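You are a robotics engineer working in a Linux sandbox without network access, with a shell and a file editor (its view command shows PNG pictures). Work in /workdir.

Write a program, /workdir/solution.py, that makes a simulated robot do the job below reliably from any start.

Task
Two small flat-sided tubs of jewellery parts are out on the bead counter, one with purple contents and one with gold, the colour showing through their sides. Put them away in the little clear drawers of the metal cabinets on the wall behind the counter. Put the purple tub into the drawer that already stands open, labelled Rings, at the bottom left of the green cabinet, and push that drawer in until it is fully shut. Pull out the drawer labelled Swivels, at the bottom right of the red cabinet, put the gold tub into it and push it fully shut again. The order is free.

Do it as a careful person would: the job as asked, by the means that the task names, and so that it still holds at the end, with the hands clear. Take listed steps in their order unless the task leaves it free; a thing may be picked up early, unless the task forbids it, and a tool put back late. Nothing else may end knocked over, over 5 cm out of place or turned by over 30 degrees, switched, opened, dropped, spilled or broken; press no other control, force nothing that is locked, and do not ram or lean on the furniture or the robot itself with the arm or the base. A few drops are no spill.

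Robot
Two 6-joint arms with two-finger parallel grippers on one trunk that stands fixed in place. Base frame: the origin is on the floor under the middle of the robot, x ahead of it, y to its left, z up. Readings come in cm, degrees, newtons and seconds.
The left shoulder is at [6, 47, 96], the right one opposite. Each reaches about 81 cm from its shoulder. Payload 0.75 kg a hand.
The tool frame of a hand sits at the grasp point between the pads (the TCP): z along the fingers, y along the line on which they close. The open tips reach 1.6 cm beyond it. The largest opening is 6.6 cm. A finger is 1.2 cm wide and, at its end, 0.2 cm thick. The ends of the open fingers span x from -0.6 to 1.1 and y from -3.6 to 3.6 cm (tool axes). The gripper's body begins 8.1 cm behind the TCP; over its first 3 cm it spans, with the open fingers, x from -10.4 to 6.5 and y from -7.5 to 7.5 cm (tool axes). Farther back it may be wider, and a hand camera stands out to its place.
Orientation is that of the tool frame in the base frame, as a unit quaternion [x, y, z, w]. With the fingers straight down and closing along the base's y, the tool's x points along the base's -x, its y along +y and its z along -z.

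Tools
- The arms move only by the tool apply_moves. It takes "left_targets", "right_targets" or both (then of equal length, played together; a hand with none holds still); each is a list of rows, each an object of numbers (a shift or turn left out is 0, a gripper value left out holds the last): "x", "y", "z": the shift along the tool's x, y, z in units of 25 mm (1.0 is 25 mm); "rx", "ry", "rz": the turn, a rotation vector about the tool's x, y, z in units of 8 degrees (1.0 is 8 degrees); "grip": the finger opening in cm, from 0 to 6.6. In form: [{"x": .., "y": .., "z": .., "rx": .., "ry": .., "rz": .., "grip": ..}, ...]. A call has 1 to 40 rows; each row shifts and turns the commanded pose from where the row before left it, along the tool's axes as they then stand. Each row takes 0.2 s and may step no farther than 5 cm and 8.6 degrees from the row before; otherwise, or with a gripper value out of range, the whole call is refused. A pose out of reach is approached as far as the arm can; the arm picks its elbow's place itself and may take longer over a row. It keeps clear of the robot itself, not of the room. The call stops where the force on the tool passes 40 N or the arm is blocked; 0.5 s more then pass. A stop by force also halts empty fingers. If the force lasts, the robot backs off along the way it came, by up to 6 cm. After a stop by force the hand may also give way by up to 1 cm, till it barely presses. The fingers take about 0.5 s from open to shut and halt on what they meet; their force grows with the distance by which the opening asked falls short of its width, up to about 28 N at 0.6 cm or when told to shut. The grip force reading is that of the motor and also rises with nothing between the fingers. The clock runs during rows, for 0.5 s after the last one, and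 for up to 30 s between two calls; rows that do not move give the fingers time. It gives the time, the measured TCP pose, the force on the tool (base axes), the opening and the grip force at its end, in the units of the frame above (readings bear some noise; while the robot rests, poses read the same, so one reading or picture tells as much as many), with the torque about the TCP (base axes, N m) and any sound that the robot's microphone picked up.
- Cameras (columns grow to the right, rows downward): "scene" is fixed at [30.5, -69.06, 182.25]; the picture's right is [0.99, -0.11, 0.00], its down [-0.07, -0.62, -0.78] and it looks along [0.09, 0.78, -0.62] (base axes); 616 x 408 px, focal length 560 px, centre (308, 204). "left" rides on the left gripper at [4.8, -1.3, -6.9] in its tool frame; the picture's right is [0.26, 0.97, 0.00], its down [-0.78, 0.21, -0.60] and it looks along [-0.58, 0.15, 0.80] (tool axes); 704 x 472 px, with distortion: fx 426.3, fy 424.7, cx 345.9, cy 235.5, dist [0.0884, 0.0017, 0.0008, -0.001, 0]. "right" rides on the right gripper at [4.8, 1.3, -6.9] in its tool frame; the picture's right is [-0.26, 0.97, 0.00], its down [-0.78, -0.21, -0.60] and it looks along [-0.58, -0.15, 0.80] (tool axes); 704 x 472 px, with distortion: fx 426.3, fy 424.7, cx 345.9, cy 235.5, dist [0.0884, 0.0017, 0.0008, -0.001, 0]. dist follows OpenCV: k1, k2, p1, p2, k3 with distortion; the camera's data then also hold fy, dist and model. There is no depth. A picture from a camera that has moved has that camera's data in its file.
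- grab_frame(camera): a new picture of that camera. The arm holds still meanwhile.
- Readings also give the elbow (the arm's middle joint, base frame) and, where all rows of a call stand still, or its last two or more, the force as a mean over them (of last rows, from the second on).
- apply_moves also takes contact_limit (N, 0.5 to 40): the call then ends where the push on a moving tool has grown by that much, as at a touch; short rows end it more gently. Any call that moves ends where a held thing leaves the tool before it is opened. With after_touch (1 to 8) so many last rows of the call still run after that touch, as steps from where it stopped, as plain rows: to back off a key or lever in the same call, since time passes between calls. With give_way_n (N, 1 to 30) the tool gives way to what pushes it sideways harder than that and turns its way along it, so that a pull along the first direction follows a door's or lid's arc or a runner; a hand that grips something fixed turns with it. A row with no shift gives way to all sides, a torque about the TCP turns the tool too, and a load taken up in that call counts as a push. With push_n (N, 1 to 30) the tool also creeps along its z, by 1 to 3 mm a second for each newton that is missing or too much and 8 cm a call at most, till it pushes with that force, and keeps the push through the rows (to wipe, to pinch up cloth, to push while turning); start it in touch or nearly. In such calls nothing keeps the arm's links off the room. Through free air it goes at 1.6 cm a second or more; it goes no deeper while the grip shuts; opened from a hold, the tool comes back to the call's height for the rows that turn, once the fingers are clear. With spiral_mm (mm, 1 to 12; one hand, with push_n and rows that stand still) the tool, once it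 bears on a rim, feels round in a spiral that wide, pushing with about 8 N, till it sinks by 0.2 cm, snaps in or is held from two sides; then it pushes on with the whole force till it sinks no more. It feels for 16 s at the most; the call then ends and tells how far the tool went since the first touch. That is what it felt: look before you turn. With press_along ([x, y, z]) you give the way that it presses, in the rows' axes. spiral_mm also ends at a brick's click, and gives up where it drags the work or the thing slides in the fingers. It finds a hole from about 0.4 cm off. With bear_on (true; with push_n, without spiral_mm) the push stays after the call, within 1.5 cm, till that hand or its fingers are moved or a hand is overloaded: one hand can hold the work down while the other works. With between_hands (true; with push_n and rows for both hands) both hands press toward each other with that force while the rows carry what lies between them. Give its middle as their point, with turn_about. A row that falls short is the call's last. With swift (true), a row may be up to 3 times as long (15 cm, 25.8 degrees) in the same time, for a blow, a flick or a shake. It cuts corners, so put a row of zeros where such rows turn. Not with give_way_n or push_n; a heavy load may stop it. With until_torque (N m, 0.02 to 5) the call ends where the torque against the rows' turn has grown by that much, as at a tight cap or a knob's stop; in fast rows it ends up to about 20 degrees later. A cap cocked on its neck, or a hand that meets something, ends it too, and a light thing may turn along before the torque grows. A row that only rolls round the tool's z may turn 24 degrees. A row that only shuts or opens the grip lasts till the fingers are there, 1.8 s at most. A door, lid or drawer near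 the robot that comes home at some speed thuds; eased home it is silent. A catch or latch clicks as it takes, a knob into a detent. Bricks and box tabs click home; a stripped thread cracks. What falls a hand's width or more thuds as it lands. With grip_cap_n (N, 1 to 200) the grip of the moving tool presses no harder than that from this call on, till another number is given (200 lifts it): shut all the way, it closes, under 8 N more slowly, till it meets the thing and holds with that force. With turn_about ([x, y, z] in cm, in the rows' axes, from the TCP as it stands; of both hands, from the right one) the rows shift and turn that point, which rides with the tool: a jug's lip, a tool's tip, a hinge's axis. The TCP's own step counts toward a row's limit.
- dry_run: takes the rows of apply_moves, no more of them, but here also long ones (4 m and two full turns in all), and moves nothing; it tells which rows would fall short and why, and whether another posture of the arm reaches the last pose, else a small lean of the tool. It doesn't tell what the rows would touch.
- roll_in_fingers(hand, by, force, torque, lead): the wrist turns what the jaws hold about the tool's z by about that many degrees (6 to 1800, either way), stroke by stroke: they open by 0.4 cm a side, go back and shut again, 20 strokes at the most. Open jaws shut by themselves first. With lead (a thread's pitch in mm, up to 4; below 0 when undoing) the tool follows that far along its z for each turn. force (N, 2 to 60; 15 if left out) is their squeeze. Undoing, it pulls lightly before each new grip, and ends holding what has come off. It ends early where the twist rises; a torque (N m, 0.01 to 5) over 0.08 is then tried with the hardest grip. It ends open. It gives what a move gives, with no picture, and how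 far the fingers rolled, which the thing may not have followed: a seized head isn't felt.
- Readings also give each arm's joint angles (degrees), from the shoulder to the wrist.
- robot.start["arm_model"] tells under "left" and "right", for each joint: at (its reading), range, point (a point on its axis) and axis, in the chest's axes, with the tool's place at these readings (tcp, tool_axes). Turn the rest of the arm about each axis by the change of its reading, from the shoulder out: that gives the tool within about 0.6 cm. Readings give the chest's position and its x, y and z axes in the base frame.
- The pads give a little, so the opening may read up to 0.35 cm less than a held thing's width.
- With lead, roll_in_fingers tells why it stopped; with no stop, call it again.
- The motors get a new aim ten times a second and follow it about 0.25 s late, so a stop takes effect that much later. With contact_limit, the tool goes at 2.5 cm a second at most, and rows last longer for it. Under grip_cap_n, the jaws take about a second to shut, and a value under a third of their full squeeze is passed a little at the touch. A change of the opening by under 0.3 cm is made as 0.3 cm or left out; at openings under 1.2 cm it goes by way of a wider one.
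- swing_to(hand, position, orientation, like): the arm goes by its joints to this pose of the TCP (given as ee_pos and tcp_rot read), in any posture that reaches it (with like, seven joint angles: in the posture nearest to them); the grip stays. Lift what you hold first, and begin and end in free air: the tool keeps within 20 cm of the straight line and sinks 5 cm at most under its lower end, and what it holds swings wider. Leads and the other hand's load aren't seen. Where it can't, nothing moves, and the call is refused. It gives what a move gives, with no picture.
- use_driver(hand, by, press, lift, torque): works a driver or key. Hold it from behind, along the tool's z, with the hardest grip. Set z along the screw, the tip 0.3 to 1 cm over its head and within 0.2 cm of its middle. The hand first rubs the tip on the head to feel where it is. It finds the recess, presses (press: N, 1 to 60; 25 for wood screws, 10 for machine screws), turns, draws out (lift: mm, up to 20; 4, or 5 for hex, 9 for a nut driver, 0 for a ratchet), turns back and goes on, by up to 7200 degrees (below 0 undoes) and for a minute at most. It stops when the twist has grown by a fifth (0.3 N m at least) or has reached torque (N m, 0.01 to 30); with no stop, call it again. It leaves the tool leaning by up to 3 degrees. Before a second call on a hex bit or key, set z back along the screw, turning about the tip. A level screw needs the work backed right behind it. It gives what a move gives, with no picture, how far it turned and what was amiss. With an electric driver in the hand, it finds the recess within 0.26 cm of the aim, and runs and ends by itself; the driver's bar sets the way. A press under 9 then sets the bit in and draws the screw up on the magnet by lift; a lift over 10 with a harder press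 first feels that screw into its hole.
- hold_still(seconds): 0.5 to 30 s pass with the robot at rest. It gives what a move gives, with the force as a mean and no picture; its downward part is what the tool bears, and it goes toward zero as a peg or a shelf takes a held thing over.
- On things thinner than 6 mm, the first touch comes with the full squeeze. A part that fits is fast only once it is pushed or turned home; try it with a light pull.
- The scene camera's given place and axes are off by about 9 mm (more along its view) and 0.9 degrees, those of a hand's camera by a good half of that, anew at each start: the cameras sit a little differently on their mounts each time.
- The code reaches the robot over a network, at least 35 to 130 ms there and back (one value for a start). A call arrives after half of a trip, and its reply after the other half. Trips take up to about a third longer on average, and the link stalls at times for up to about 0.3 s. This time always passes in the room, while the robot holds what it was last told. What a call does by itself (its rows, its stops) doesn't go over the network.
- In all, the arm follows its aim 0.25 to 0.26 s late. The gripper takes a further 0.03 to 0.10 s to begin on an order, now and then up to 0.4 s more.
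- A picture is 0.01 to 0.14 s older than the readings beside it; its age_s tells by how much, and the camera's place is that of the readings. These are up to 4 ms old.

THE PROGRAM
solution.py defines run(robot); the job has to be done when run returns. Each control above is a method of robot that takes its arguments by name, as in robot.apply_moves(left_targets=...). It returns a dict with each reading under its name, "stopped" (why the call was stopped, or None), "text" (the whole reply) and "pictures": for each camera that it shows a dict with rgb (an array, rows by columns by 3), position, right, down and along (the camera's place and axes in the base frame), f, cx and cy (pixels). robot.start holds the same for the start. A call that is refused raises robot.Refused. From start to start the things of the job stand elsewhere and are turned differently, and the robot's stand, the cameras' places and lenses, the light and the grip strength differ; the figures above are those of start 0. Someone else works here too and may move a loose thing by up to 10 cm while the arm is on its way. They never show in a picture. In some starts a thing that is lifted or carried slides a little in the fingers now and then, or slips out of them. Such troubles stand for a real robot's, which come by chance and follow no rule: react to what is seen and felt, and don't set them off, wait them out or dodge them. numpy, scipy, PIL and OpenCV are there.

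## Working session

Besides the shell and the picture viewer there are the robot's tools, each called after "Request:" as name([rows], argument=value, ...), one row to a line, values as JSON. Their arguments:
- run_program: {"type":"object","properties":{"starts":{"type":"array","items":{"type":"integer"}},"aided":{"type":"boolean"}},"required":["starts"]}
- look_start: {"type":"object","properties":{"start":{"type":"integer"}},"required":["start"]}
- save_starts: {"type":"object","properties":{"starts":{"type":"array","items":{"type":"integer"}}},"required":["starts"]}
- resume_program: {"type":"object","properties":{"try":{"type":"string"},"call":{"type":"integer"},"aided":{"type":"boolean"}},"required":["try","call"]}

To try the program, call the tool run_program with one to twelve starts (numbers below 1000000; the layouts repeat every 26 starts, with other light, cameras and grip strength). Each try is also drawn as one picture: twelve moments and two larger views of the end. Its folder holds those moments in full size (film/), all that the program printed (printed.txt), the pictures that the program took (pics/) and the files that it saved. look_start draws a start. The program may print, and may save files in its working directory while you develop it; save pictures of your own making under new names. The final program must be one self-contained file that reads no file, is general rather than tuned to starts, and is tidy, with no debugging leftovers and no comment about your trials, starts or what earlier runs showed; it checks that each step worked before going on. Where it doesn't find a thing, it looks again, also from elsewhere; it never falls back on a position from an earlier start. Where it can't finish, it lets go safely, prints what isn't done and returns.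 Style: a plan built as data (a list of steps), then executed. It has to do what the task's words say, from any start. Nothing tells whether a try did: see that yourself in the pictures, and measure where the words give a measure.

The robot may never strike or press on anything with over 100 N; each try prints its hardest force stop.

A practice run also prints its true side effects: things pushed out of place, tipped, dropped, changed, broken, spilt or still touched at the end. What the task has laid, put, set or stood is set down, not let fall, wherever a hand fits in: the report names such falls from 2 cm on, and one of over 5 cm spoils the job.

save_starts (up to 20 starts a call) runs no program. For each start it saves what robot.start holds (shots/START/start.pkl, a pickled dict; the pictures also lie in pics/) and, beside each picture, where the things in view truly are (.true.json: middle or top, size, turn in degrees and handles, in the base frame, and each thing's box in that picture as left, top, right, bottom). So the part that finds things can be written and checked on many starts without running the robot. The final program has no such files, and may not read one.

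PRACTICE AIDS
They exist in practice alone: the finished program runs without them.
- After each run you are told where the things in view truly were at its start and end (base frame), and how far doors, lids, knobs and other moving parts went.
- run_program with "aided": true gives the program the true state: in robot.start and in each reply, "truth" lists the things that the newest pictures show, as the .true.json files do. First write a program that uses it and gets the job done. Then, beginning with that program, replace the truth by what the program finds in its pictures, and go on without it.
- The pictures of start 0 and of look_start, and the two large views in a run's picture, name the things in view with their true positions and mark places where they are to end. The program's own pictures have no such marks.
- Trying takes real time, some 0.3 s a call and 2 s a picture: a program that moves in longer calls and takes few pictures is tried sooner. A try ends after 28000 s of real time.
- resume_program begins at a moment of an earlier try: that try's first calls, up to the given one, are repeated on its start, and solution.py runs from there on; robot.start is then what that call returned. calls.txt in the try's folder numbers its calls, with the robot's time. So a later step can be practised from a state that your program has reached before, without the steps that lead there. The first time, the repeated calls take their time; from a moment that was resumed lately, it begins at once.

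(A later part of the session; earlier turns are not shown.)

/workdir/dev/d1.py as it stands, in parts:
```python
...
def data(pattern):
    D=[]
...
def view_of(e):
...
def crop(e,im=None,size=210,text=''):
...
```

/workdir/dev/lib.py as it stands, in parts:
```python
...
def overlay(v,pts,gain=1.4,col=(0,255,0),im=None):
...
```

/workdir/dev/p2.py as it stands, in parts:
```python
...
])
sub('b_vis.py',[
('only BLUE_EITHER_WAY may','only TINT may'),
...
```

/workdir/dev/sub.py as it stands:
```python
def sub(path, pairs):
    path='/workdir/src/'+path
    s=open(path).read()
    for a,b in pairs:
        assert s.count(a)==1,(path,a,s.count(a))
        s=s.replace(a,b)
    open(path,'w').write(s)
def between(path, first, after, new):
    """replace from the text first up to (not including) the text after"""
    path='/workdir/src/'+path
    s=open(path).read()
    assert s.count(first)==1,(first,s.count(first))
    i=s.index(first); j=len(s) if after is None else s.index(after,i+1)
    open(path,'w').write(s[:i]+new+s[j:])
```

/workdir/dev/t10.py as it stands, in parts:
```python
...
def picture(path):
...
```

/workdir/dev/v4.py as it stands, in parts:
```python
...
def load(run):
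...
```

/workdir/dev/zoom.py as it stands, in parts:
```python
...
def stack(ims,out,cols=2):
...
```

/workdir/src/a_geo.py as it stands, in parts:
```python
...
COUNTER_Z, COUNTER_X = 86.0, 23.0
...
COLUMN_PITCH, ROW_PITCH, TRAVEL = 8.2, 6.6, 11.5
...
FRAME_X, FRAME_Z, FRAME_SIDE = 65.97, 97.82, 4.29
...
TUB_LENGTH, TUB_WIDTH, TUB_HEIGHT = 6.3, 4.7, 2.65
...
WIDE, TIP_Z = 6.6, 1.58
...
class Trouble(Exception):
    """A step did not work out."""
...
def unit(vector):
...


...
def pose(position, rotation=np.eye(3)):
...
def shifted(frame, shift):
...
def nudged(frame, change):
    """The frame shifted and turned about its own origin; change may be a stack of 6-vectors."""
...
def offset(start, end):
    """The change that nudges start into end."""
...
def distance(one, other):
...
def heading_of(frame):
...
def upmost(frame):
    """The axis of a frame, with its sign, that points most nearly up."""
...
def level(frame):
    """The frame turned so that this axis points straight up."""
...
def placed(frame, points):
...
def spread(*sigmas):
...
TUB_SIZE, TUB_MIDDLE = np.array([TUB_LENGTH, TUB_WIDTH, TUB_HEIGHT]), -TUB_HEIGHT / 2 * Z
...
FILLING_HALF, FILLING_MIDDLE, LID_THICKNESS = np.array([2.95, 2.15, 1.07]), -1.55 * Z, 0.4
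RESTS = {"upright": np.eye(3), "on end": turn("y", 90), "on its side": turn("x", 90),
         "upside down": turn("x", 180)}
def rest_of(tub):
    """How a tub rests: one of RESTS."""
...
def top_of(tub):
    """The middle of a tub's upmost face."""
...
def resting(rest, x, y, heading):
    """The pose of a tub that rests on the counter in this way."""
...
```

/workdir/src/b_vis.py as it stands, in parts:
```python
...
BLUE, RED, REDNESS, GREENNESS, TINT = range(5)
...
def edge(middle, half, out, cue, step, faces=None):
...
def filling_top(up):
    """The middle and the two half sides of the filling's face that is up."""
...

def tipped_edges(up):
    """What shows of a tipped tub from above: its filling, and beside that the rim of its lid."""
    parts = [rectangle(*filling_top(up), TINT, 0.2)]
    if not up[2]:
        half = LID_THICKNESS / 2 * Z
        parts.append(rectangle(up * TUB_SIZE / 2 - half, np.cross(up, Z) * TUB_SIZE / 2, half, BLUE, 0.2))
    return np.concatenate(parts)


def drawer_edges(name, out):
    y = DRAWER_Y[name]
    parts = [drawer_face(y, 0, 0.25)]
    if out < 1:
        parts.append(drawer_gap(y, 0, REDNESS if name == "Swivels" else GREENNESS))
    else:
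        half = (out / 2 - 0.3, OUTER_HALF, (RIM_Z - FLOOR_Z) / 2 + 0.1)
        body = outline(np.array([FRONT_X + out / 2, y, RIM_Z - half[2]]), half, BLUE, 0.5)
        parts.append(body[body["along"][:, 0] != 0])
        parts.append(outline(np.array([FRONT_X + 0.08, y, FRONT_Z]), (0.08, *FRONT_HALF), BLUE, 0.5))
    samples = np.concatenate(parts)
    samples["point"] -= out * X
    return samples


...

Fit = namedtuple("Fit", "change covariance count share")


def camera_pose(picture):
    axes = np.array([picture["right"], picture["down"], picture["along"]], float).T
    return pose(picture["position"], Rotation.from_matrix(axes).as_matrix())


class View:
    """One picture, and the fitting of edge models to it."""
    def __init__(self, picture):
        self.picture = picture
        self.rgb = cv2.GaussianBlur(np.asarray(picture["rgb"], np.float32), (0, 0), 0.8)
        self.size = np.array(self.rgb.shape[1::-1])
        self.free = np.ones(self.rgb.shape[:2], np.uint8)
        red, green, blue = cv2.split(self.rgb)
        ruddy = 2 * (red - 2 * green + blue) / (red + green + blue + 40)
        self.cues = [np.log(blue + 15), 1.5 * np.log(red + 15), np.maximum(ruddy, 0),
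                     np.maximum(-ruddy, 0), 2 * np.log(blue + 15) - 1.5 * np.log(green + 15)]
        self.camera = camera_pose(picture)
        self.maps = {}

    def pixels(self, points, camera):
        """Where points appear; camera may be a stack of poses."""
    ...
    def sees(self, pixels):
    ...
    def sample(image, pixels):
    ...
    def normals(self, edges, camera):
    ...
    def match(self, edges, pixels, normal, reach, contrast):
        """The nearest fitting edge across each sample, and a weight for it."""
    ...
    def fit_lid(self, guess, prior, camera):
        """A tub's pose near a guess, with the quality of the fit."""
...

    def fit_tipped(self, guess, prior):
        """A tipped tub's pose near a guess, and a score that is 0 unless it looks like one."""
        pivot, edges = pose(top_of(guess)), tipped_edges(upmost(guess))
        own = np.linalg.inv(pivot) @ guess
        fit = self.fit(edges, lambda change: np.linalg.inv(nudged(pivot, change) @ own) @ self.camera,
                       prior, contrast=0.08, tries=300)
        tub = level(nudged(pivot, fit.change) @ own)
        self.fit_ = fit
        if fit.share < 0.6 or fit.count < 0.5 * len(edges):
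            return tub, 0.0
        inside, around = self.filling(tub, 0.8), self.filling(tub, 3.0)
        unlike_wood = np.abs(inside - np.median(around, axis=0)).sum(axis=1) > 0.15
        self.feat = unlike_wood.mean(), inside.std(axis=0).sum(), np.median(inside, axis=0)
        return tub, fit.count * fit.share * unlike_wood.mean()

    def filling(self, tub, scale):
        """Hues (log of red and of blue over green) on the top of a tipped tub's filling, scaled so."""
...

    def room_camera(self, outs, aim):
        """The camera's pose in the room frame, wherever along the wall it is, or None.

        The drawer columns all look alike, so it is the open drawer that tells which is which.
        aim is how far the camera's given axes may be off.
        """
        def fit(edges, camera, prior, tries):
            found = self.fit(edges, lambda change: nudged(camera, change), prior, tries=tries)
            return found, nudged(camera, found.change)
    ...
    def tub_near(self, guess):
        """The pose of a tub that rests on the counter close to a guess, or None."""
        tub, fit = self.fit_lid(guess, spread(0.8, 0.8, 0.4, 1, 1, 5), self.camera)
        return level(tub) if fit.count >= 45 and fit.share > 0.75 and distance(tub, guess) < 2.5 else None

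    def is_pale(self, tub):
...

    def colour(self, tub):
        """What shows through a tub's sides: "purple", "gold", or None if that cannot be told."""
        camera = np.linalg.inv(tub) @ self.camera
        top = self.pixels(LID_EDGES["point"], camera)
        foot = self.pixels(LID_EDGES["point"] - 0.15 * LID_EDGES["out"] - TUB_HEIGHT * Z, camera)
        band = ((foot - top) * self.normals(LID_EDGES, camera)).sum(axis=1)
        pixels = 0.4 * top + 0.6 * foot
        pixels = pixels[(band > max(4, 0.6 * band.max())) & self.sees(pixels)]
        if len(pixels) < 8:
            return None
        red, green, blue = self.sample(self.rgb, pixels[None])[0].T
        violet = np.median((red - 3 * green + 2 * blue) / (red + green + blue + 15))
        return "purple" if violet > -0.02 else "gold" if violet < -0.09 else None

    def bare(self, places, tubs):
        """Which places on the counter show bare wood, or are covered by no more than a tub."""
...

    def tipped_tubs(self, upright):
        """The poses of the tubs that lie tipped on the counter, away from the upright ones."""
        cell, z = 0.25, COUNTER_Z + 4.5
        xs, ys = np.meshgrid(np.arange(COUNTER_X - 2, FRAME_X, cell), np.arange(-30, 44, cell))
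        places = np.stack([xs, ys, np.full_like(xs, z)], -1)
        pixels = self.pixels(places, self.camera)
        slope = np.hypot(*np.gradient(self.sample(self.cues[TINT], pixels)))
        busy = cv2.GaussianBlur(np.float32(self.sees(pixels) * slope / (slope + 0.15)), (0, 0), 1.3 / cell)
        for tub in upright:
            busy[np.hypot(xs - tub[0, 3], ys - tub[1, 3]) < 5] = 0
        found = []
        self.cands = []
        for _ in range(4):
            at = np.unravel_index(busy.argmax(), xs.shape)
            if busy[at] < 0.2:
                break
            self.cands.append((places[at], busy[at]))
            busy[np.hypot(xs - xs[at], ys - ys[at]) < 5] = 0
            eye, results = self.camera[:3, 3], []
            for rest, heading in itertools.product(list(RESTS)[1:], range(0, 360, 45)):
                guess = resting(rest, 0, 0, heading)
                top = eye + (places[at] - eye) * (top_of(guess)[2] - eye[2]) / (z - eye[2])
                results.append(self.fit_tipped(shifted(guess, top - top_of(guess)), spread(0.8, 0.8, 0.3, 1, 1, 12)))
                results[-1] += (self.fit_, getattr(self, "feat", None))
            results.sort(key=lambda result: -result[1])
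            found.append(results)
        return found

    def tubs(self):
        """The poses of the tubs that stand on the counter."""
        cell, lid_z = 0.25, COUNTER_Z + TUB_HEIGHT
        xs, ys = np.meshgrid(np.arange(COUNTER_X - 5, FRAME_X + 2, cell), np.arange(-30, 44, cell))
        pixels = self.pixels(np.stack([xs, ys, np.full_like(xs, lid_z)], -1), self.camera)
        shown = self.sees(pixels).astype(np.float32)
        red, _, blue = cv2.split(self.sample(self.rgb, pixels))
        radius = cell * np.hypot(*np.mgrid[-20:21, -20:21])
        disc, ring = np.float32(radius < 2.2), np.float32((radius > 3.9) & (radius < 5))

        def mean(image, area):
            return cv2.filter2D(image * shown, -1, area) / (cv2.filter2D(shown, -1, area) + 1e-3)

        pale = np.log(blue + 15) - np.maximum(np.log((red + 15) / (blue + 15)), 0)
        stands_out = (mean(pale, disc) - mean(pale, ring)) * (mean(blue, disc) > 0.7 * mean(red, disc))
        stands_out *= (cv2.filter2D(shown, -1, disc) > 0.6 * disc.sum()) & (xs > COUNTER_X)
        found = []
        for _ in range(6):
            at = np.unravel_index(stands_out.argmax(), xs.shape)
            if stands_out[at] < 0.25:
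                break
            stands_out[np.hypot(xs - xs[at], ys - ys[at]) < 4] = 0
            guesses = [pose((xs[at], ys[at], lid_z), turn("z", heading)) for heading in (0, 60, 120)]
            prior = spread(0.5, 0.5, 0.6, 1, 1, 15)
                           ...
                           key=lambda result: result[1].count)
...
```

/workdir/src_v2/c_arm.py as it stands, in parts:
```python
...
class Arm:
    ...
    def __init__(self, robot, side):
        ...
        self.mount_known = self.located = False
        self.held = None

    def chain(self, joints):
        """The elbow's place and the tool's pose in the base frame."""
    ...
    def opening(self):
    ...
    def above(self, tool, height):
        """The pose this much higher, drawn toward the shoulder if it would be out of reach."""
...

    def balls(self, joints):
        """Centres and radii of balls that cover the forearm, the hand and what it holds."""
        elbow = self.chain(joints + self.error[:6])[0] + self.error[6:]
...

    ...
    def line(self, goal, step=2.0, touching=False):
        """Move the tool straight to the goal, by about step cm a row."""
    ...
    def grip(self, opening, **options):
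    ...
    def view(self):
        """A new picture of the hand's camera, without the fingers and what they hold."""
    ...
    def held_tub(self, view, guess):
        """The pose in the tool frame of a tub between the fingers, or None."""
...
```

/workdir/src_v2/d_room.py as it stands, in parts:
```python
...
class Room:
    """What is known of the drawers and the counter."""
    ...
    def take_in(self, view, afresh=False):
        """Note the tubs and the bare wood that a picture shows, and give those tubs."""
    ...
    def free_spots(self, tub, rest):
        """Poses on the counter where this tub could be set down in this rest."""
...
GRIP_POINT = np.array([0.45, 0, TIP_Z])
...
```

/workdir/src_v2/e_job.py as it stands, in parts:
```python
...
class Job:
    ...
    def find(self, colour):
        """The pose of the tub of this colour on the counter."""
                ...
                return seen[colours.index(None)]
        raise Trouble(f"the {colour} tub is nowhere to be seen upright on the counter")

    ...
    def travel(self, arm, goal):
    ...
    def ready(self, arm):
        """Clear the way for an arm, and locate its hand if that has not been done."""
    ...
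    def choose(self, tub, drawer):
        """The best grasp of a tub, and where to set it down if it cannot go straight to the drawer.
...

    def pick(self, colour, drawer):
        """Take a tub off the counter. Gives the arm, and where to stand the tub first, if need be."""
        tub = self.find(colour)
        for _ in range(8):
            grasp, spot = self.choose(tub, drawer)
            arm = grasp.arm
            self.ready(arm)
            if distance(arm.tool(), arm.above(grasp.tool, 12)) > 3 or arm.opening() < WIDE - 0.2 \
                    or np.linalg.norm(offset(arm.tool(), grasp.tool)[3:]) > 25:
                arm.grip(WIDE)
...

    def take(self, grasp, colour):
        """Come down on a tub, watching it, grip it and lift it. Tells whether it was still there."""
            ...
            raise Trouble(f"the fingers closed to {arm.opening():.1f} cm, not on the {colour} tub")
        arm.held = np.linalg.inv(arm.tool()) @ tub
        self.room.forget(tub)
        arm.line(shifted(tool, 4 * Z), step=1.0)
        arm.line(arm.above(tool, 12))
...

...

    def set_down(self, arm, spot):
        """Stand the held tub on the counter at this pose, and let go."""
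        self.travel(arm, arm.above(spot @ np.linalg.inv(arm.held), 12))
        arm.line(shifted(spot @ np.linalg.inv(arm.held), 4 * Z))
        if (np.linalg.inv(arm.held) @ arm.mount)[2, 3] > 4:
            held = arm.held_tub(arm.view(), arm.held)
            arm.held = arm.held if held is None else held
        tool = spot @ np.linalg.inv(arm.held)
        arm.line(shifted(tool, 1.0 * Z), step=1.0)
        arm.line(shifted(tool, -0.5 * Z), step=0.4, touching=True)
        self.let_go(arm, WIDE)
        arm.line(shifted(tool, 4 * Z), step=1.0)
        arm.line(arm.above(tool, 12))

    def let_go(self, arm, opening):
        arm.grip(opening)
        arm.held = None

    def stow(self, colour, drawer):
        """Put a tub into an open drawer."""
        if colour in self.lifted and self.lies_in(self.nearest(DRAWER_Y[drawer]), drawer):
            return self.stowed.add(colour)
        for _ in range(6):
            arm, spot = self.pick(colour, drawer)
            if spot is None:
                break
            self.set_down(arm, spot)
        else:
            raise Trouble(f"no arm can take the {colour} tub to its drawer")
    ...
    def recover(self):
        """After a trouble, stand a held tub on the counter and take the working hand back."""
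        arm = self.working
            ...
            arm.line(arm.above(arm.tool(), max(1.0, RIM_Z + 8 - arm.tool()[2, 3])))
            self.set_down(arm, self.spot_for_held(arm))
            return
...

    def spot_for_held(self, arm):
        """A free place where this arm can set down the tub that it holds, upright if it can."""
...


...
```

```bash
cd /workdir/dev; export OMP_NUM_THREADS=1; cat > p3.py <<'E'
from sub import *
between('b_vis.py','def tipped_edges(up):','def drawer_edges(','''def tipped_edges(up):
    """The sides of what shows of a tipped tub from above: its filling and the rim of its lid."""
    middle, a, b = filling_top(up)
    sides = [edge(middle + out, half, out, TINT, 0.15)
             for out, half in ((a, b), (b, a), (-a, b), (-b, a)) if out[2] <= 0]
    if not up[2]:
        rim, half = up * TUB_SIZE / 2, np.cross(up, Z) * TUB_SIZE / 2
        sides += [edge(rim, half, Z, BLUE, 0.2), edge(rim - LID_THICKNESS * Z, half, -Z, BLUE, 0.3)]
    return sides


''')
between('b_vis.py','    def fit_tipped(','    def room_camera(','''    def support(self, side, camera):
        """The share of a side's samples that lie on one straight, sharp edge."""
        pixels = self.pixels(side["point"], camera)
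        shown = self.sees(pixels)
        if shown.mean() < 0.4:
            return 0.3
        normal = self.normals(side, camera)
        found, weight = self.match(side, pixels, normal, 3, 0.15)
        gap = ((found - pixels) * normal).sum(axis=1)[shown]
        return (weight[shown] * (np.abs(gap - np.median(gap)) < 0.8)).mean()

    def fit_tipped(self, guess, prior):
        """A tipped tub's pose near a guess, and how well the picture bears it out, from 0 to 1."""
        sides, pivot = tipped_edges(upmost(guess)), pose(top_of(guess))

        def tub_at(change):
            return nudged(pivot, change) @ np.linalg.inv(pivot) @ guess

        fit = self.fit(np.concatenate(sides), lambda change: np.linalg.inv(tub_at(change)) @ self.camera,
                       prior, contrast=0.1, tries=400)
        tub = tub_at(fit.change)
        support = [self.support(side, np.linalg.inv(tub) @ self.camera) + 0.02 for side in sides]
        return level(tub), np.exp(np.log(support).mean()) if self.colour(tub) else 0.0

''')
between('b_vis.py','    def colour(self, tub):','        camera = np.linalg.inv(tub) @ self.camera\n        top =','''    def mottled(self, points):
        """The colour of the mottled filling at these points, or None if that is something else."""
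        pixels = self.pixels(points, self.camera)
        if self.sees(pixels).mean() < 0.4:
            return None
        red, green, blue = np.log(self.sample(self.rgb, pixels[None, self.sees(pixels)])[0].T + 15)
        if np.std(red - green) + np.std(blue - green) < 0.15:
            return None
        hue = np.median(blue - green)
        return "purple" if hue > 0.15 else "gold" if -1.1 < hue < 0 else None

    def colour(self, tub):
        """What shows through a tub's sides: "purple", "gold", or None if that cannot be told."""
        if rest_of(tub) != "upright":
            middle, a, b = filling_top(upmost(tub))
            return self.mottled(placed(tub, middle + 0.8 * GRID @ (a, b)))
''')
sub('b_vis.py',[('''Fit = namedtuple("Fit", "change covariance count share")
''','''Fit = namedtuple("Fit", "change covariance count share")
GRID = np.mgrid[-1:1:15j, -1:1:15j].reshape(2, -1).T
'''),
('''        tub, fit = self.fit_lid(guess, spread(0.8, 0.8, 0.4, 1, 1, 5), self.camera)
        return level(tub) if fit.count >= 45 and fit.share > 0.75 and distance(tub, guess) < 2.5 else None
''','''        prior = spread(0.8, 0.8, 0.4, 1, 1, 5)
        if rest_of(guess) == "upright":
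            tub, fit = self.fit_lid(guess, prior, self.camera)
            fits = fit.count >= 45 and fit.share > 0.75
        else:
            tub, score = self.fit_tipped(guess, prior)
            fits = score > 0.45
        return level(tub) if fits and distance(tub, guess) < 2.5 else None
''')])
between('b_vis.py','    def tipped_tubs(','    def tubs(self):','''    def tipped_tubs(self, upright):
        """The poses of the tubs that lie tipped on the counter, away from the upright ones."""
        places = counter_places(COUNTER_Z + 4.5)
        pixels = self.pixels(places, self.camera)
        dy, dx = np.gradient(self.sample(self.cues[TINT], pixels))
        slope = self.sees(pixels) * np.hypot(dx, dy)
        busy = cv2.GaussianBlur(np.float32(slope / (slope + 0.15)), (0, 0), 1.3 / CELL)
        for tub in upright:
            busy[np.linalg.norm((places - tub[:3, 3])[..., :2], axis=-1) < 4] = 0
        found = []
        for _ in range(6):
            at = np.unravel_index(busy.argmax(), busy.shape)
            if busy[at] < 0.4:
                break
            near = np.linalg.norm(places - places[at], axis=-1)
            busy[near < 5] = 0
            if not self.mottled(places[near < 1.0]):
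                continue
            grain = np.angle((slope * np.exp(4j * np.arctan2(dy, dx)))[near < 4].sum(), deg=True) / 4
            eye, results = self.camera[:3, 3], []
            for rest, quarters in itertools.product(list(RESTS)[1:], range(4)):
                guess = resting(rest, 0, 0, grain + 90 * quarters)
                top = eye + (places[at] - eye) * (top_of(guess)[2] - eye[2]) / (places[at][2] - eye[2])
                results.append(self.fit_tipped(shifted(guess, top - top_of(guess)),
                                               spread(0.7, 0.7, 0.3, 1, 1, 8)))
            self.dbg.append((places[at], busy[at], grain, results))
            tub, score = max(results, key=lambda result: result[1])
            if score > 0.55:
                found.append(tub)
        return found

''')
sub('b_vis.py',[('''        cell, lid_z = 0.25, COUNTER_Z + TUB_HEIGHT
        xs, ys = np.meshgrid(np.arange(COUNTER_X - 5, FRAME_X + 2, cell), np.arange(-30, 44, cell))
        pixels = self.pixels(np.stack([xs, ys, np.full_like(xs, lid_z)], -1), self.camera)
''','''        places = counter_places(COUNTER_Z + TUB_HEIGHT)
        pixels = self.pixels(places, self.camera)
'''),
('radius = cell * np.hypot','radius = CELL * np.hypot'),
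('& (xs > COUNTER_X)','& (places[..., 0] > COUNTER_X)'),
('stands_out.argmax(), xs.shape)','stands_out.argmax(), stands_out.shape)'),
('stands_out[np.hypot(xs - xs[at], ys - ys[at]) < 4] = 0','stands_out[np.linalg.norm(places - places[at], axis=-1) < 4] = 0'),
('pose((xs[at], ys[at], lid_z), turn','pose(places[at], turn'),
('''def camera_pose(picture):''','''def counter_places(z):
    """A grid of points at this height over the counter; x grows with the column, y with the row."""
    xs, ys = np.meshgrid(np.arange(COUNTER_X - 5, FRAME_X + 2, CELL), np.arange(-30, 44, CELL))
    return np.stack([xs, ys, np.full_like(xs, z)], axis=-1)


def camera_pose(picture):'''),
('GRID = np','CELL = 0.25\nGRID = np'),
('        self.maps = {}\n','        self.maps = {}\n        self.dbg = []\n'),
])
E
python p3.py; cat > d5.py <<'E'
from d1 import *
BAD=lambda e: (e['colour']=='purple' and e['id'].split(':')[0][-2:] in('11','22')) or e['id'] in('015_start11:21','015_start22:22','015_start11:20','015_start11:22','015_start22:20','015_start22:21')
D=[e for e in data('01[45]*') if e['kind']!='scene' and not BAD(e)]
R=[]
for e in D[int(sys.argv[1])::2]:
    v=view_of(e); t0=time.time(); up=v.tubs(); F=v.tipped_tubs(up); dt=time.time()-t0
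    near=v.fit_tipped(nudged(e['tub'],(.5,-.4,0,0,0,3)),spread(0.8, 0.8, 0.4, 1, 1, 5)) if e['kind']=='near' and rest_of(e['tub'])!='upright' else None
    R.append(dict(id=e['id'],kind=e['kind'],colour=e['colour'],tub=e['tub'],fell=e.get('fell'),up=up,F=F,cols=[v.colour(t) for t in F],dbg=v.dbg,time=dt,vis=crop(e) is not None,others=e['others'],yr=e['yr'],near=near))
pickle.dump(R,open(f'd5_{sys.argv[1]}.pkl','wb'))
E
cat > d6.py <<'E'
from lib import *
R=sum([pickle.load(open(f'd5_{k}.pkl','rb')) for k in (0,1)],[]); R.sort(key=lambda r:(r['id'].split(':')[0],int(r['id'].split(':')[1])))
print('time',np.mean([r['time'] for r in R])); good=[]
for r in R:
    mid=placed(r['tub'],TUB_MIDDLE); s=f"{r['id'][9:]:6} {r['kind'][:2]} {r['colour'][0]} {rest_of(r['tub'])[3:7]}{' F' if r['fell'] else ''}"
    isok=lambda t: np.linalg.norm((placed(t,TUB_MIDDLE)-mid)[:2])<1.2 and rest_of(t)==rest_of(r['tub']) and (rest_of(t)=='upside down' or abs(t[:3,2]@r['tub'][:3,2])>.98 and (r['fell'] or t[:3,2]@r['tub'][:3,2]>0))
    hit=False
    for p,b,g,res in r['dbg']:
        t,sc=max(res,key=lambda x:x[1]); d=np.linalg.norm(placed(t,TUB_MIDDLE)-mid)
        tubs=[np.array(o['centre'])-r['yr']*Y for k,o in r['others'].items() if k.endswith('tub')]
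        if d<4 and rest_of(r['tub'])!='upright':
            hit=True
            if isok(t): good.append((sc,sc-max([x[1] for x in res if not isok(x[0])],default=0),b))
            if not isok(t) or sc<=.55: print(s,'ok' if isok(t) else 'WRONG '+rest_of(t),f'{sc:.2f} true {max([x[1] for x in res if isok(x[0])],default=-1):.2f} grain {(g-heading_of(r["tub"]@pose([0,0,0],RESTS[rest_of(r["tub"])].T))+45)%90-45:.0f}')
        elif sc>.4 and min(np.linalg.norm((placed(t,TUB_MIDDLE)-q)[:2]) for q in tubs)>5: print(s,'FP',placed(t,TUB_MIDDLE),rest_of(t),round(sc,2))
    if not hit and r['vis'] and rest_of(r['tub'])!='upright': print(s,'MISS')
    for t,c in zip(r['F'],r['cols']):
        if isok(t) and c!=r['colour']: print(s,'COLOUR')
    for t in r['up']:
        if np.linalg.norm(placed(t,TUB_MIDDLE)-mid)<4 and rest_of(r['tub'])!='upright': print(s,'SEEN UPRIGHT')
    if r['near'] is not None and (r['near'][1]<.6 or not isok(r['near'][0])): print(s,'near',r['near'][1],isok(r['near'][0]))
print(len(good),np.percentile(good,[0,5,20,50],axis=0))
E
time (python d5.py 0 & python d5.py 1; wait); python d6.py
```

```text
time 2.8719594234075303
12:2   se p end WRONG on its side 0.37 true 0.00 grain 7
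0:10   se g its  WRONG on end 0.87 true 0.87 grain -6
0:19   ne g end ok 0.52 true 0.52 grain 1
0:21   se g ide  WRONG on end 0.76 true 0.74 grain -4
11:2   se g end FP [48.75 30.97 87.39] upside down 0.4
11:3   se g end WRONG on end 0.75 true 0.52 grain 11
18:2   se g end F WRONG on its side 0.44 true -1.00 grain -4
28:28  se p end MISS
28:32  se p its  MISS
89 [[0.52 0.03 0.  ]
 [0.66 0.1  0.  ]
 [0.74 0.23 0.  ]
 [0.86 0.4  0.  ]]
real	2m58.224s
user	5m40.921s
sys	0m0.911s
```

```bash
cd /workdir/dev; export OMP_NUM_THREADS=1; cat > d9.py <<'E'
from d1 import *
R={r['id']:r for r in sum([pickle.load(open(f'd5_{k}.pkl','rb')) for k in (0,1)],[])}
D={e['id']:e for e in data('01[45]*')}
ims=[]
for k in sys.argv[1:]:
    k=[i for i in D if i.endswith('start'+k)][0]; e=D[k]; r=R[k]; v=view_of(e); im=e['pic']['rgb'].copy()
    mid=placed(e['tub'],TUB_MIDDLE)
    for p,b,g,res in r['dbg']:
        t,sc=max(res,key=lambda x:x[1])
        im=overlay(v,v.pixels(placed(t,np.concatenate(tipped_edges(upmost(t)))['point'][::2]),v.camera),im=im)
    m,a,b=filling_top(upmost(e['tub'])); P=placed(e['tub'],m+.4*GRID@(a,b)); px=v.pixels(P,v.camera); c=np.log(v.sample(v.rgb,px[None])[0].T+15)
    print(k,[d[0][:2] for d in r['dbg']],mid,np.std(c[0]-c[1])+np.std(c[2]-c[1]),np.median(c[2]-c[1]))
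    ims.append(crop(e,im,250))
stack(ims,'m.png',6)
E
python d9.py 12:2 0:10 0:21 11:3 28:28 28:32
```

```text
014_start12:2 [array([31. , -1.5])] [29.9   0.   89.15] 0.15551886 0.34840488
015_start0:10 [array([39.75,  8.  ])] [39.6   8.   88.35] 0.29407614 -0.5770798
015_start0:21 [array([30.5 ,  0.75])] [29.7   0.1  87.33] 0.3829563 -0.7153282
015_start11:3 [array([36.  , 24.25]), array([51.5, 39.5]), array([45.  , 32.25])] [35.3  24.2  89.15] 0.06744524 -0.010626793
015_start28:28 [array([36., 22.]), array([44.25, 32.75])] [35.6  12.1  89.15] 0.11691936 0.22388792
015_start28:32 [array([35.25, 21.5 ]), array([44.75, 25.25])] [30.1   4.1  88.35] 0.13056158 0.314847
```

View /workdir/pics/m.png

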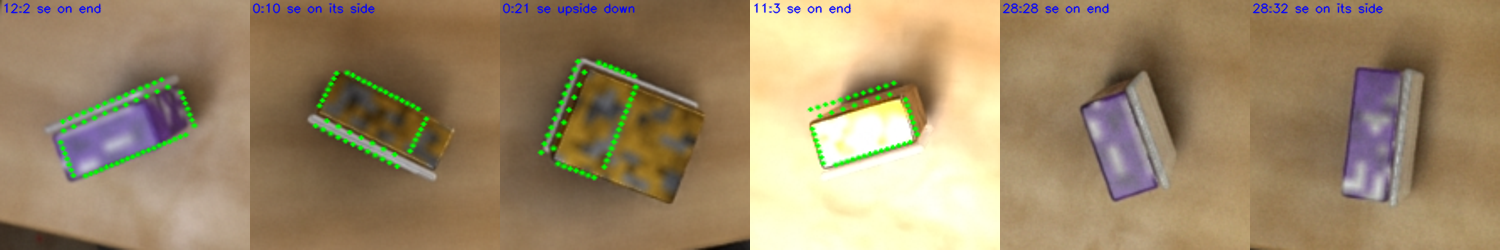

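```bash
cd /workdir/dev; export OMP_NUM_THREADS=1; cat > p4.py <<'E'
from sub import *
sub('b_vis.py',[
('''        if np.std(red - green) + np.std(blue - green) < 0.15:
            return None
        hue = np.median(blue - green)
        return "purple" if hue > 0.15 else "gold" if -1.1 < hue < 0 else None
''','''        if np.median(blue - green) > 0.15 and np.median(red - green) > 0.02:
            return "purple"
        speckled = np.std(red - green) + np.std(blue - green) > 0.15
        return "gold" if speckled and -1.1 < np.median(blue - green) < 0 else None
'''),
('''    def mottled(self, points):
        """The colour of the mottled filling at''','''    def filling(self, points):
        """The colour of the filling that shows at'''),
('return self.mottled(placed','return self.filling(placed'),
('if not self.mottled(','if not self.filling('),
('''            tub, score = max(results, key=lambda result: result[1])
            if score > 0.55:''','''            # A small face may also fit within a larger one, so the flatter rests are favoured.
            tub, score = max(results, key=lambda result: result[1] - 0.04 * top_of(result[0])[2])
            if score > 0.55:'''),
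])
E
python p4.py; sed -i 's/t,sc=max(res,key=lambda x:x\[1\])/t,sc=max(res,key=lambda x:x[1]-.04*top_of(x[0])[2])/' d6.py;  (python d5.py 0 & python d5.py 1; wait); python d6.py; cat ../runs/015_start33/dev.txt | tail -20 | cut -c1-170; cat v4.py
```

```text
time 2.617359595421033
0:19   ne g end ok 0.52 true 0.52 grain 1
11:2   se g end FP [48.75 30.97 87.39] upside down 0.4
11:3   se g end WRONG on end 0.75 true 0.52 grain 11
18:2   se g end F WRONG on its side 0.44 true -1.00 grain -4
28:28  se p end MISS
28:32  se p its  MISS
92 [[ 0.52 -0.02  0.  ]
 [ 0.66  0.08  0.  ]
 [ 0.74  0.22  0.  ]
 [ 0.86  0.4   0.  ]]
     TRUE rings tub [29.3  4.9 87.4] yaw 151.0 tilt 0
     TRUE rings drawer 11.5
     TRUE swivels drawer 0.0
     TRUE swivels tub [27.8 20.1 87.4] yaw -169.0 tilt 0
 > find gold
  #0 scene tubs [27.78 19.94 88.48] h103 s0 gold [29.05  4.57 88.83] h61 s0 purple
 > find purple
  #1 scene tubs [27.78 19.94 88.48] h104 s0 gold [29.05  4.57 88.83] h61 s0 purple
 #2 t33 locate Rings 11.48 n434 0.70 corr [-0.19  0.51  0.37 -5.25 -1.67  4.5 ]
 > take gold
  #4 lid n86 1.00 change [-0.47 -0.47 -0.28 -0.09  0.3  -2.31] at [27.31 19.47 88.19] h101 s0
  grip 0 -> 4.6 32.3N moved [-0.05 -0.02 -0.06]
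     TRUE swivels tub [27.8 17.8 96.3] yaw -169.0 tilt 70
  #5 held n39 0.52 change [ -1.14   0.28   2.5   -0.53 -27.75   1.31] op 4.6
  !  the tub is not in the fingers as it should be
 TROUBLE the tub is not in the fingers as it should be
 > recover
     TRUE swivels tub [ 27.5  17.7 108.3] yaw -168.0 tilt 70
  #6 scene tubs [29.04  4.55 88.88] h61 s0 purple
  !  there is no free place for the tub
from lib import *
def load(run):
    L=pickle.load(open(glob.glob(f'/workdir/runs/{run}/log.pkl')[0],'rb'))
    for e in L: e['pic']['rgb']=cv2.imdecode(e['pic']['rgb'],1)
    return L
if __name__=='__main__':
    L=load(sys.argv[1]); ims=[]; k=float(sys.argv[3]) if len(sys.argv)>3 else .75
    for i in map(int,sys.argv[2].split(',')):
        e=L[i]; v=View(e['pic']); cam=e['tool']@e['mount']; im=overlay(v,np.zeros((0,2)))
        if e['outs']: overlay(v,v.pixels(shown(cabinet_edges(cam[:3,3],e['outs']),cam)['point'],cam),im=im)
        if e['held'] is not None: overlay(v,v.pixels(placed(e['held'],LID_EDGES['point']),e['mount']),col=(255,0,0),im=im)
        if e['tub'] is not None: overlay(v,v.pixels(placed(e['tub'],LID_EDGES['point']),cam),col=(0,0,255),im=im)
        im=Image.fromarray(im); ims.append(im.resize((int(im.size[0]*k),int(im.size[1]*k)),Image.LANCZOS))
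    stack(ims,'m.png',min(len(ims),2 if k>.7 else 3))
```

```bash
cd /workdir/dev; export OMP_NUM_THREADS=1; ls ../runs/015_start33/pics | head -20; cat t10.py | head -12; cat t8.py | head -20; cat t4.py; ls ../shots | tr '\n' ' '; cat ../runs/015_start33/calls.txt | cut -c1-100 | tail -12
```

```text
000_left.json
000_left.png
000_right.json
000_right.png
000_scene.json
000_scene.png
001_scene.json
001_scene.png
002_scene.json
002_scene.png
003_scene.json
003_scene.png
006_right.json
006_right.png
011_right.json
011_right.png
013_right.json
013_right.png
021_right.json
021_right.png
from lib import *
def picture(path):
    d=json.load(open(path+'.json')); d['rgb']=np.array(Image.open(path+'.png').convert('RGB')); return d
if __name__=='__main__':
    p=picture('/workdir/runs/012_start0/pics/001_scene'); print({k:v for k,v in p.items() if k!='rgb'})
    view=View(p); outs={"Rings": TRAVEL, "Swivels": 0.0}
    def fit_near(camera, sigma):
        fit = view.fit(cabinet_edges(camera[:3, 3], outs), lambda change: nudged(camera, change), spread(1.5, sigma, 0.7, 0.6, 0.6, 0.6))
        print(fit.count, round(fit.share,2), offset(view.camera,nudged(camera, fit.change)))
        return fit.count * fit.share, nudged(camera, fit.change)
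    fits = [fit_near(shifted(view.camera, y * Y), 6) for y in range(-48, 49, 16)]
    rough = max(fits, key=lambda fit: fit[0])[1]; print()
from lib import *
class R:
    def __init__(s,S): s.start=S
    def grab_frame(s,camera): return s.start
def job(n):
    S=start(n); T=truth(n); yr=T['rings drawer']['centre'][1]
    j=Job(R(S)); [a.error.__setitem__(7,-yr) for a in j.arms]; j.room.spare[:]=50
    return j,yr
def one(n):
    j,yr=job(n); o=f'yr {yr}\n'
    for x in (51,47,43,39,33,27):
        o+=f'{x} '
        for y in range(29,-18,-4):
            c=0
            for h in range(0,180,15):
                tub=pose((x,y,COUNTER_Z+TUB_HEIGHT),turn('z',h))
                c+=bool(grasps(j.arms,tub,j.room,MOVING_STYLES))
            o+=f'{12-c:3d}' if c<12 else '  .'
        o+='\n'
    return o
from lib import *
cv2.setNumThreads(1)
class R:
    def __init__(s,S): s.start=S
    def grab_frame(s,camera): return s.start
def one(n):
    S=start(n); T=truth(n); yr=T['rings drawer']['centre'][1]
    j=Job(R(S)); t0=time.time(); j.survey(); t1=time.time()
    o=f'{n} yr {yr} {j.arms[0].error[6:]+yr*Y} '
    v=j.scene(); seen=j.room.take_in(v,True); 
    for colour,dr in (('purple','Rings'),('gold','Swivels')):
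        tr=T['rings tub' if dr=='Rings' else 'swivels tub']; tub=pose(np.add(tr['centre'],[0,-yr,1.25]),turn('z',tr['yaw']+90))
        s=[v.colour(t) for t in seen if distance(t,tub)<1.5]
        j.room.outs={'Rings':11.5*(dr=='Rings'),'Swivels':11.3*(dr!='Rings')}
        try:
            g,spot=j.choose(tub,dr); tool,c=best_placing(g.arm,hold(g.style),dr,11.4)
            o+=f'| {s} {g.arm.side[0]} a{g.style[0]} c{g.cost:.2f} '
            if spot is not None: o+=f'STAGE {spot[:2,3]} '
            else:
                C=placed(tool@hold(g.style),TUB_CORNERS); o+=f'th{slant(tool@hold(g.style)):.0f} yaw{heading_of(tool):.0f} gap{C[:,2].min()-FLOOR_Z:.1f} sink{C[:,2].mean()-FLOOR_Z-1.325:.1f} '
        except Trouble as e: o+=f'| {e} '
        j.room.forget(tub)
    return o+f't {t1-t0:.0f} {time.time()-t1:.0f}'
from multiprocessing import Pool
print('\n'.join(Pool(2).map(one,range(26))))
0 1 10 11 12 13 14 15 16 17 18 19 2 20 21 22 23 24 25 3 4 5 6 7 8 9 8 47.0 s apply_moves
9 47.1 s grab_frame
10 49.4 s apply_moves
11 49.5 s grab_frame
12 51.5 s apply_moves
13 52.3 s apply_moves
14 53.8 s apply_moves
15 55.4 s apply_moves
16 57.5 s apply_moves
17 57.6 s grab_frame
18 60.0 s apply_moves
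19 60.1 s grab_frame
```

```bash
cd /workdir/dev; export OMP_NUM_THREADS=1; cat > t14.py <<'E'
from t10 import *
P='/workdir/runs/015_start33/pics/'
v=View(picture(P+'001_scene')); cam=v.room_camera({"Rings": TRAVEL, "Swivels": 0.0},.6); v.camera=cam
r=Room(); print(r.take_in(v,True)[0][:3,3]); print(len(list(r.free_spots(pose([27.5,17.7,108]),'upright')))/6)
b=Image.fromarray(np.uint8(r.bare[::-1,::-1]*255)).resize((600,336),0).convert('RGB')
stack([Image.fromarray(v.picture['rgb']),b,Image.open(P+'013_right.png').resize((616,413)),Image.open(P+'021_right.png').resize((616,413))],'m.png',2)
E
python t14.py
```

```text
[27.78 19.94 88.48]
11.0
```

View /workdir/pics/m.png

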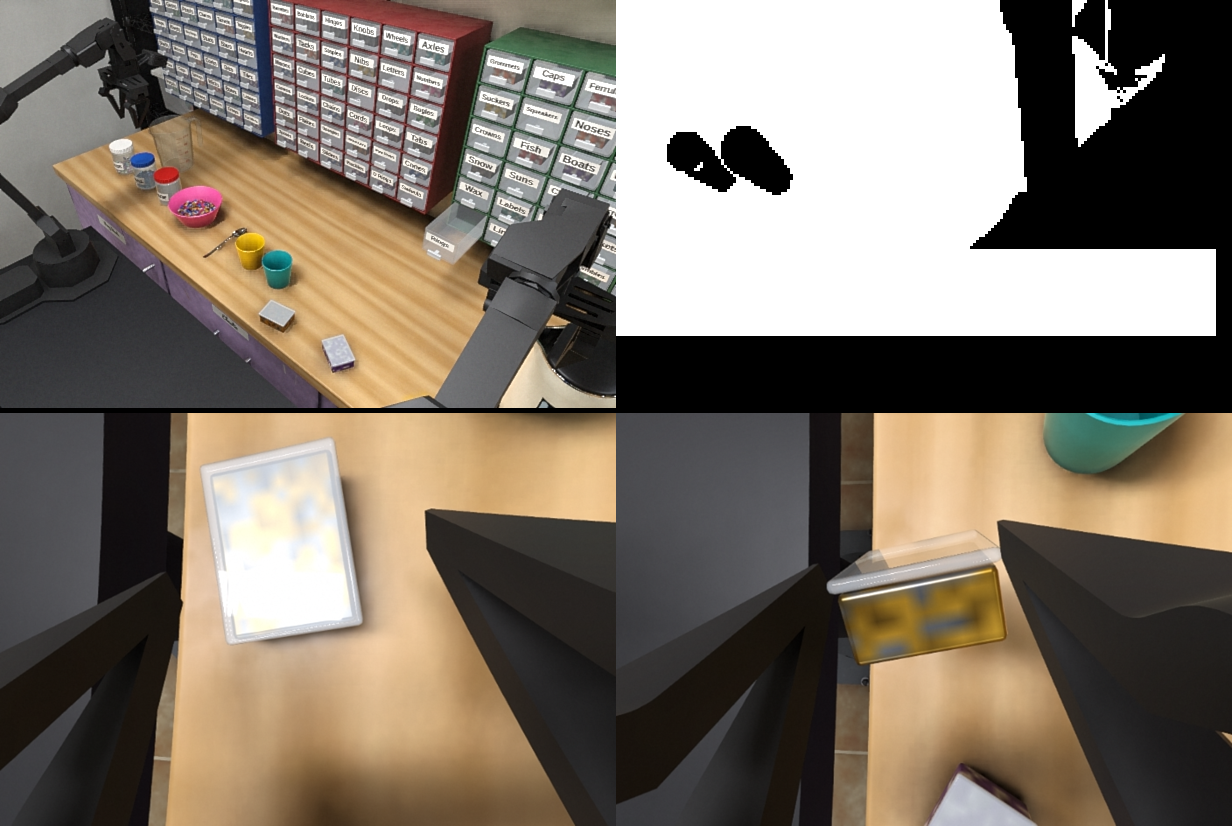

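```bash
cd /workdir/dev; export OMP_NUM_THREADS=1; cat > p5.py <<'E'
from sub import *
sub('b_vis.py',[('if busy[at] < 0.4:','if busy[at] < 0.33:'),
('''        for _ in range(6):
            at = np.unravel_index(busy.argmax()''','''        for _ in range(12):
            at = np.unravel_index(busy.argmax()'''),
('''    def tubs(self):
        """The poses of the tubs that stand on the counter."""''','''    def upright_tubs(self):
        """The poses of the tubs that stand on the counter."""'''),
('''    def tipped_tubs(self, upright):''','''    def tubs(self):
        """The poses of the tubs on the counter. Tipped ones can be made out only from close by."""
        upright = self.upright_tubs()
        close = self.camera[2, 3] < COUNTER_Z + 50
        return upright + (self.tipped_tubs(upright) if close and len(upright) < 2 else [])

    def tipped_tubs(self, upright):'''),
])
sub('c_arm.py',[
('''        self.held = None

''','''        # The pose of a held tub in the tool frame, and the grasp by which it was taken.
        self.held = self.grasp = None

'''),
('''    def balls(self, joints):
        """Centres and radii of balls that cover the forearm, the hand and what it holds."""''',
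'''    def balls(self, joints):
        """Centres and radii of balls that cover the hand, what it holds and the forearm."""'''),
])
between('e_job.py','    def pick(self','    def take(self','''    def pick(self, colour, drawer, tub):
        """Take a tub off the counter. Gives the arm, and where to set the tub down, if need be."""
        for _ in range(8):
            grasp, spot = self.choose(tub, drawer)
            arm, hover = grasp.arm, grasp.arm.above(grasp.tool, 12)
            self.ready(arm)
            miss = offset(arm.tool(), hover)
            if np.linalg.norm(miss[:3]) > 3 or np.linalg.norm(miss[3:]) > 25 or arm.opening() < WIDE - 0.2:
                arm.grip(WIDE)
                self.travel(arm, hover)
                seen = self.room.take_in(arm.view())
                near = [new for new in seen if np.linalg.norm((top_of(new) - top_of(tub))[:2]) < 3.5]
                tub = near[0] if near else self.find(colour)
            elif self.take(grasp, colour):
                return arm, spot
            else:
                tub = self.find(colour)
        raise Trouble(f"the {colour} tub could not be taken")

''')
sub('e_job.py',[
('''        arm.held = np.linalg.inv(arm.tool()) @ tub
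''','''        arm.held = np.linalg.inv(arm.tool()) @ tub
        arm.grasp = grasp._replace(tool=arm.tool(), held=arm.held)
'''),
('nowhere to be seen upright on the counter','nowhere to be seen on the counter'),
('''        for _ in range(6):
            arm, spot = self.pick(colour, drawer)
            if spot is None:
                break
            self.set_down(arm, spot)
''','''        tub = self.find(colour)
        for _ in range(6):
            arm, tub = self.pick(colour, drawer, tub)
            if tub is None:
                break
            self.set_down(arm, tub)
'''),
('self.set_down(arm, self.spot_for_held(arm))','self.set_down(arm, arm.grasp.tool @ arm.grasp.held)'),
('"""After a trouble, stand a held tub on the counter and take','"""After a trouble, put a held tub back where it was and take'),
])
between('e_job.py','    def set_down(self','    def let_go(','''    def set_down(self, arm, spot):
        """Set the held tub on the counter at this pose, and let go.

        A tub that has swung down in the fingers is stood on its low end and laid over about it.
        """
        held = arm.grasp.held
        tool = spot @ np.linalg.inv(held)
        self.travel(arm, arm.above(tool, 12))
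        swing = 0
        if rest_of(spot) == "upright":
            now = arm.held_tub(arm.view(), arm.held)
            swing = 80 if now is None else np.linalg.norm(offset(held, now)[3:])
            tool = spot @ np.linalg.inv(now) if swing < 10 else tool
        if swing < 10:
            arm.line(shifted(tool, 4 * Z))
            arm.line(shifted(tool, 1.0 * Z), step=1.0)
            arm.line(shifted(tool, -0.5 * Z), step=0.4, touching=True)
        else:
            lever = (spot[:3, 3] - placed(tool, GRIP_POINT)) * (1, 1, 0)
            length = np.linalg.norm(lever) + TUB_LENGTH / 2
            for angle in np.radians(np.linspace(swing, 0, 7)):
                arc = length * (np.sin(angle) * Z + (1 - np.cos(angle)) * unit(lever))
                arm.line(shifted(tool, arc + 0.4 * Z), step=0.8, touching=True)
        self.let_go(arm, WIDE)
        arm.line(shifted(tool, 4 * Z), step=1.0)
        arm.line(arm.above(tool, 12))

''')
between('e_job.py','    def spot_for_held(','\nTRIES','')
E
python p5.py; sed -i 's/up=v.tubs(); F=v.tipped_tubs(up)/up=v.upright_tubs(); F=v.tipped_tubs(up)/' d5.py; (python d5.py 0 & python d5.py 1; wait); python d6.py; tail -50 ../src/e_job.py | head -24; cat ../runs/012_start11/calls.txt | sed -n 15,30p
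```

```text
time 3.5974532559386687
0:19   ne g end ok 0.52 true 0.52 grain 1
11:2   se g end FP [48.75 30.97 87.39] upside down 0.4
11:3   se g end WRONG on end 0.75 true 0.52 grain 11
18:2   se g end F WRONG on its side 0.44 true -1.00 grain -4
28:9   se g its  WRONG on end 0.42 true -1.00 grain 2
28:10  se g its  ok 0.42 true 0.42 grain -1
28:12  ho g its  WRONG on its side 0.54 true -1.00 grain -5
28:28  se p end MISS
28:32  se p its  MISS
93 [[ 0.42 -0.02  0.  ]
 [ 0.64  0.07  0.  ]
 [ 0.74  0.22  0.  ]
 [ 0.86  0.4   0.  ]]
            return
        if arm.held is not None and arm.grips(arm.held):
            arm.line(arm.above(arm.tool(), max(1.0, RIM_Z + 8 - arm.tool()[2, 3])))
            self.set_down(arm, arm.grasp.tool @ arm.grasp.held)
            return
        in_drawer = arm.tool()[0, 3] > FRONT_X - TRAVEL - 3
        arm.held = None
        arm.grip(RELEASE if in_drawer else WIDE, grip_cap_n=200)
        if in_drawer:
            arm.line(shifted(arm.tool(), 2.5 * Z - 2.5 * X), step=1.0)
        arm.line(arm.above(arm.tool(), 5), step=1.0)
        arm.grip(WIDE)


TRIES = 6
PLAN = [
    ("find the cabinets", Job.survey),
    ("put the purple tub into the Rings drawer", Job.stow, "purple", "Rings"),
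    ("shut the Rings drawer", Job.shut, "Rings"),
    ("pull out the Swivels drawer", Job.pull, "Swivels"),
    ("put the gold tub into the Swivels drawer", Job.stow, "gold", "Swivels"),
    ("shut the Swivels drawer", Job.shut, "Swivels"),
    ("take the hands clear", Job.rest),
]
15 44.7 s apply_moves
16 46.3 s apply_moves
17 48.5 s apply_moves
18 49.7 s apply_moves
19 51.5 s apply_moves
20 52.2 s apply_moves
21 55.4 s apply_moves
22 55.5 s grab_frame
23 57.5 s grab_frame
24 61.9 s apply_moves
25 62.0 s grab_frame
26 64.0 s grab_frame
27 67.5 s apply_moves
28 67.5 s grab_frame
29 69.7 s grab_frame
30 74.2 s apply_moves
```

```bash
cd /workdir/dev; export OMP_NUM_THREADS=1; cat > d10.py <<'E'
from d1 import *
D={e['id']:e for e in data('015_start28')}
for k in ('28','32'):
    e=D['015_start28:'+k]; v=view_of(e)
    places = counter_places(COUNTER_Z + 4.5); pixels = v.pixels(places, v.camera)
    dy, dx = np.gradient(v.sample(v.cues[TINT], pixels)); slope = v.sees(pixels) * np.hypot(dx, dy)
    busy = cv2.GaussianBlur(np.float32(slope / (slope + 0.15)), (0, 0), 1.3 / CELL)
    mid=placed(e['tub'],TUB_MIDDLE); d=np.linalg.norm((places-mid)[...,:2],axis=-1)
    at=np.unravel_index((busy*(d<4)).argmax(),busy.shape); near=np.linalg.norm(places-places[at],axis=-1)
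    px=v.pixels(places[near<1],v.camera); c=np.log(v.sample(v.rgb,px[None])[0].T+15)
    print(busy[at],places[at],mid,np.median(c[2]-c[1]),np.median(c[0]-c[1]),v.filling(places[near<1]),[t[:3,3] for t in v.upright_tubs()])
E
python d10.py
```

```text
0.44426212 [36.5  11.75 90.5 ] [35.6  12.1  89.15] 0.033030987 0.08732939 None []
0.45817488 [30.5   3.25 90.5 ] [30.1   4.1  88.35] 0.13344812 0.08551359 None []
```

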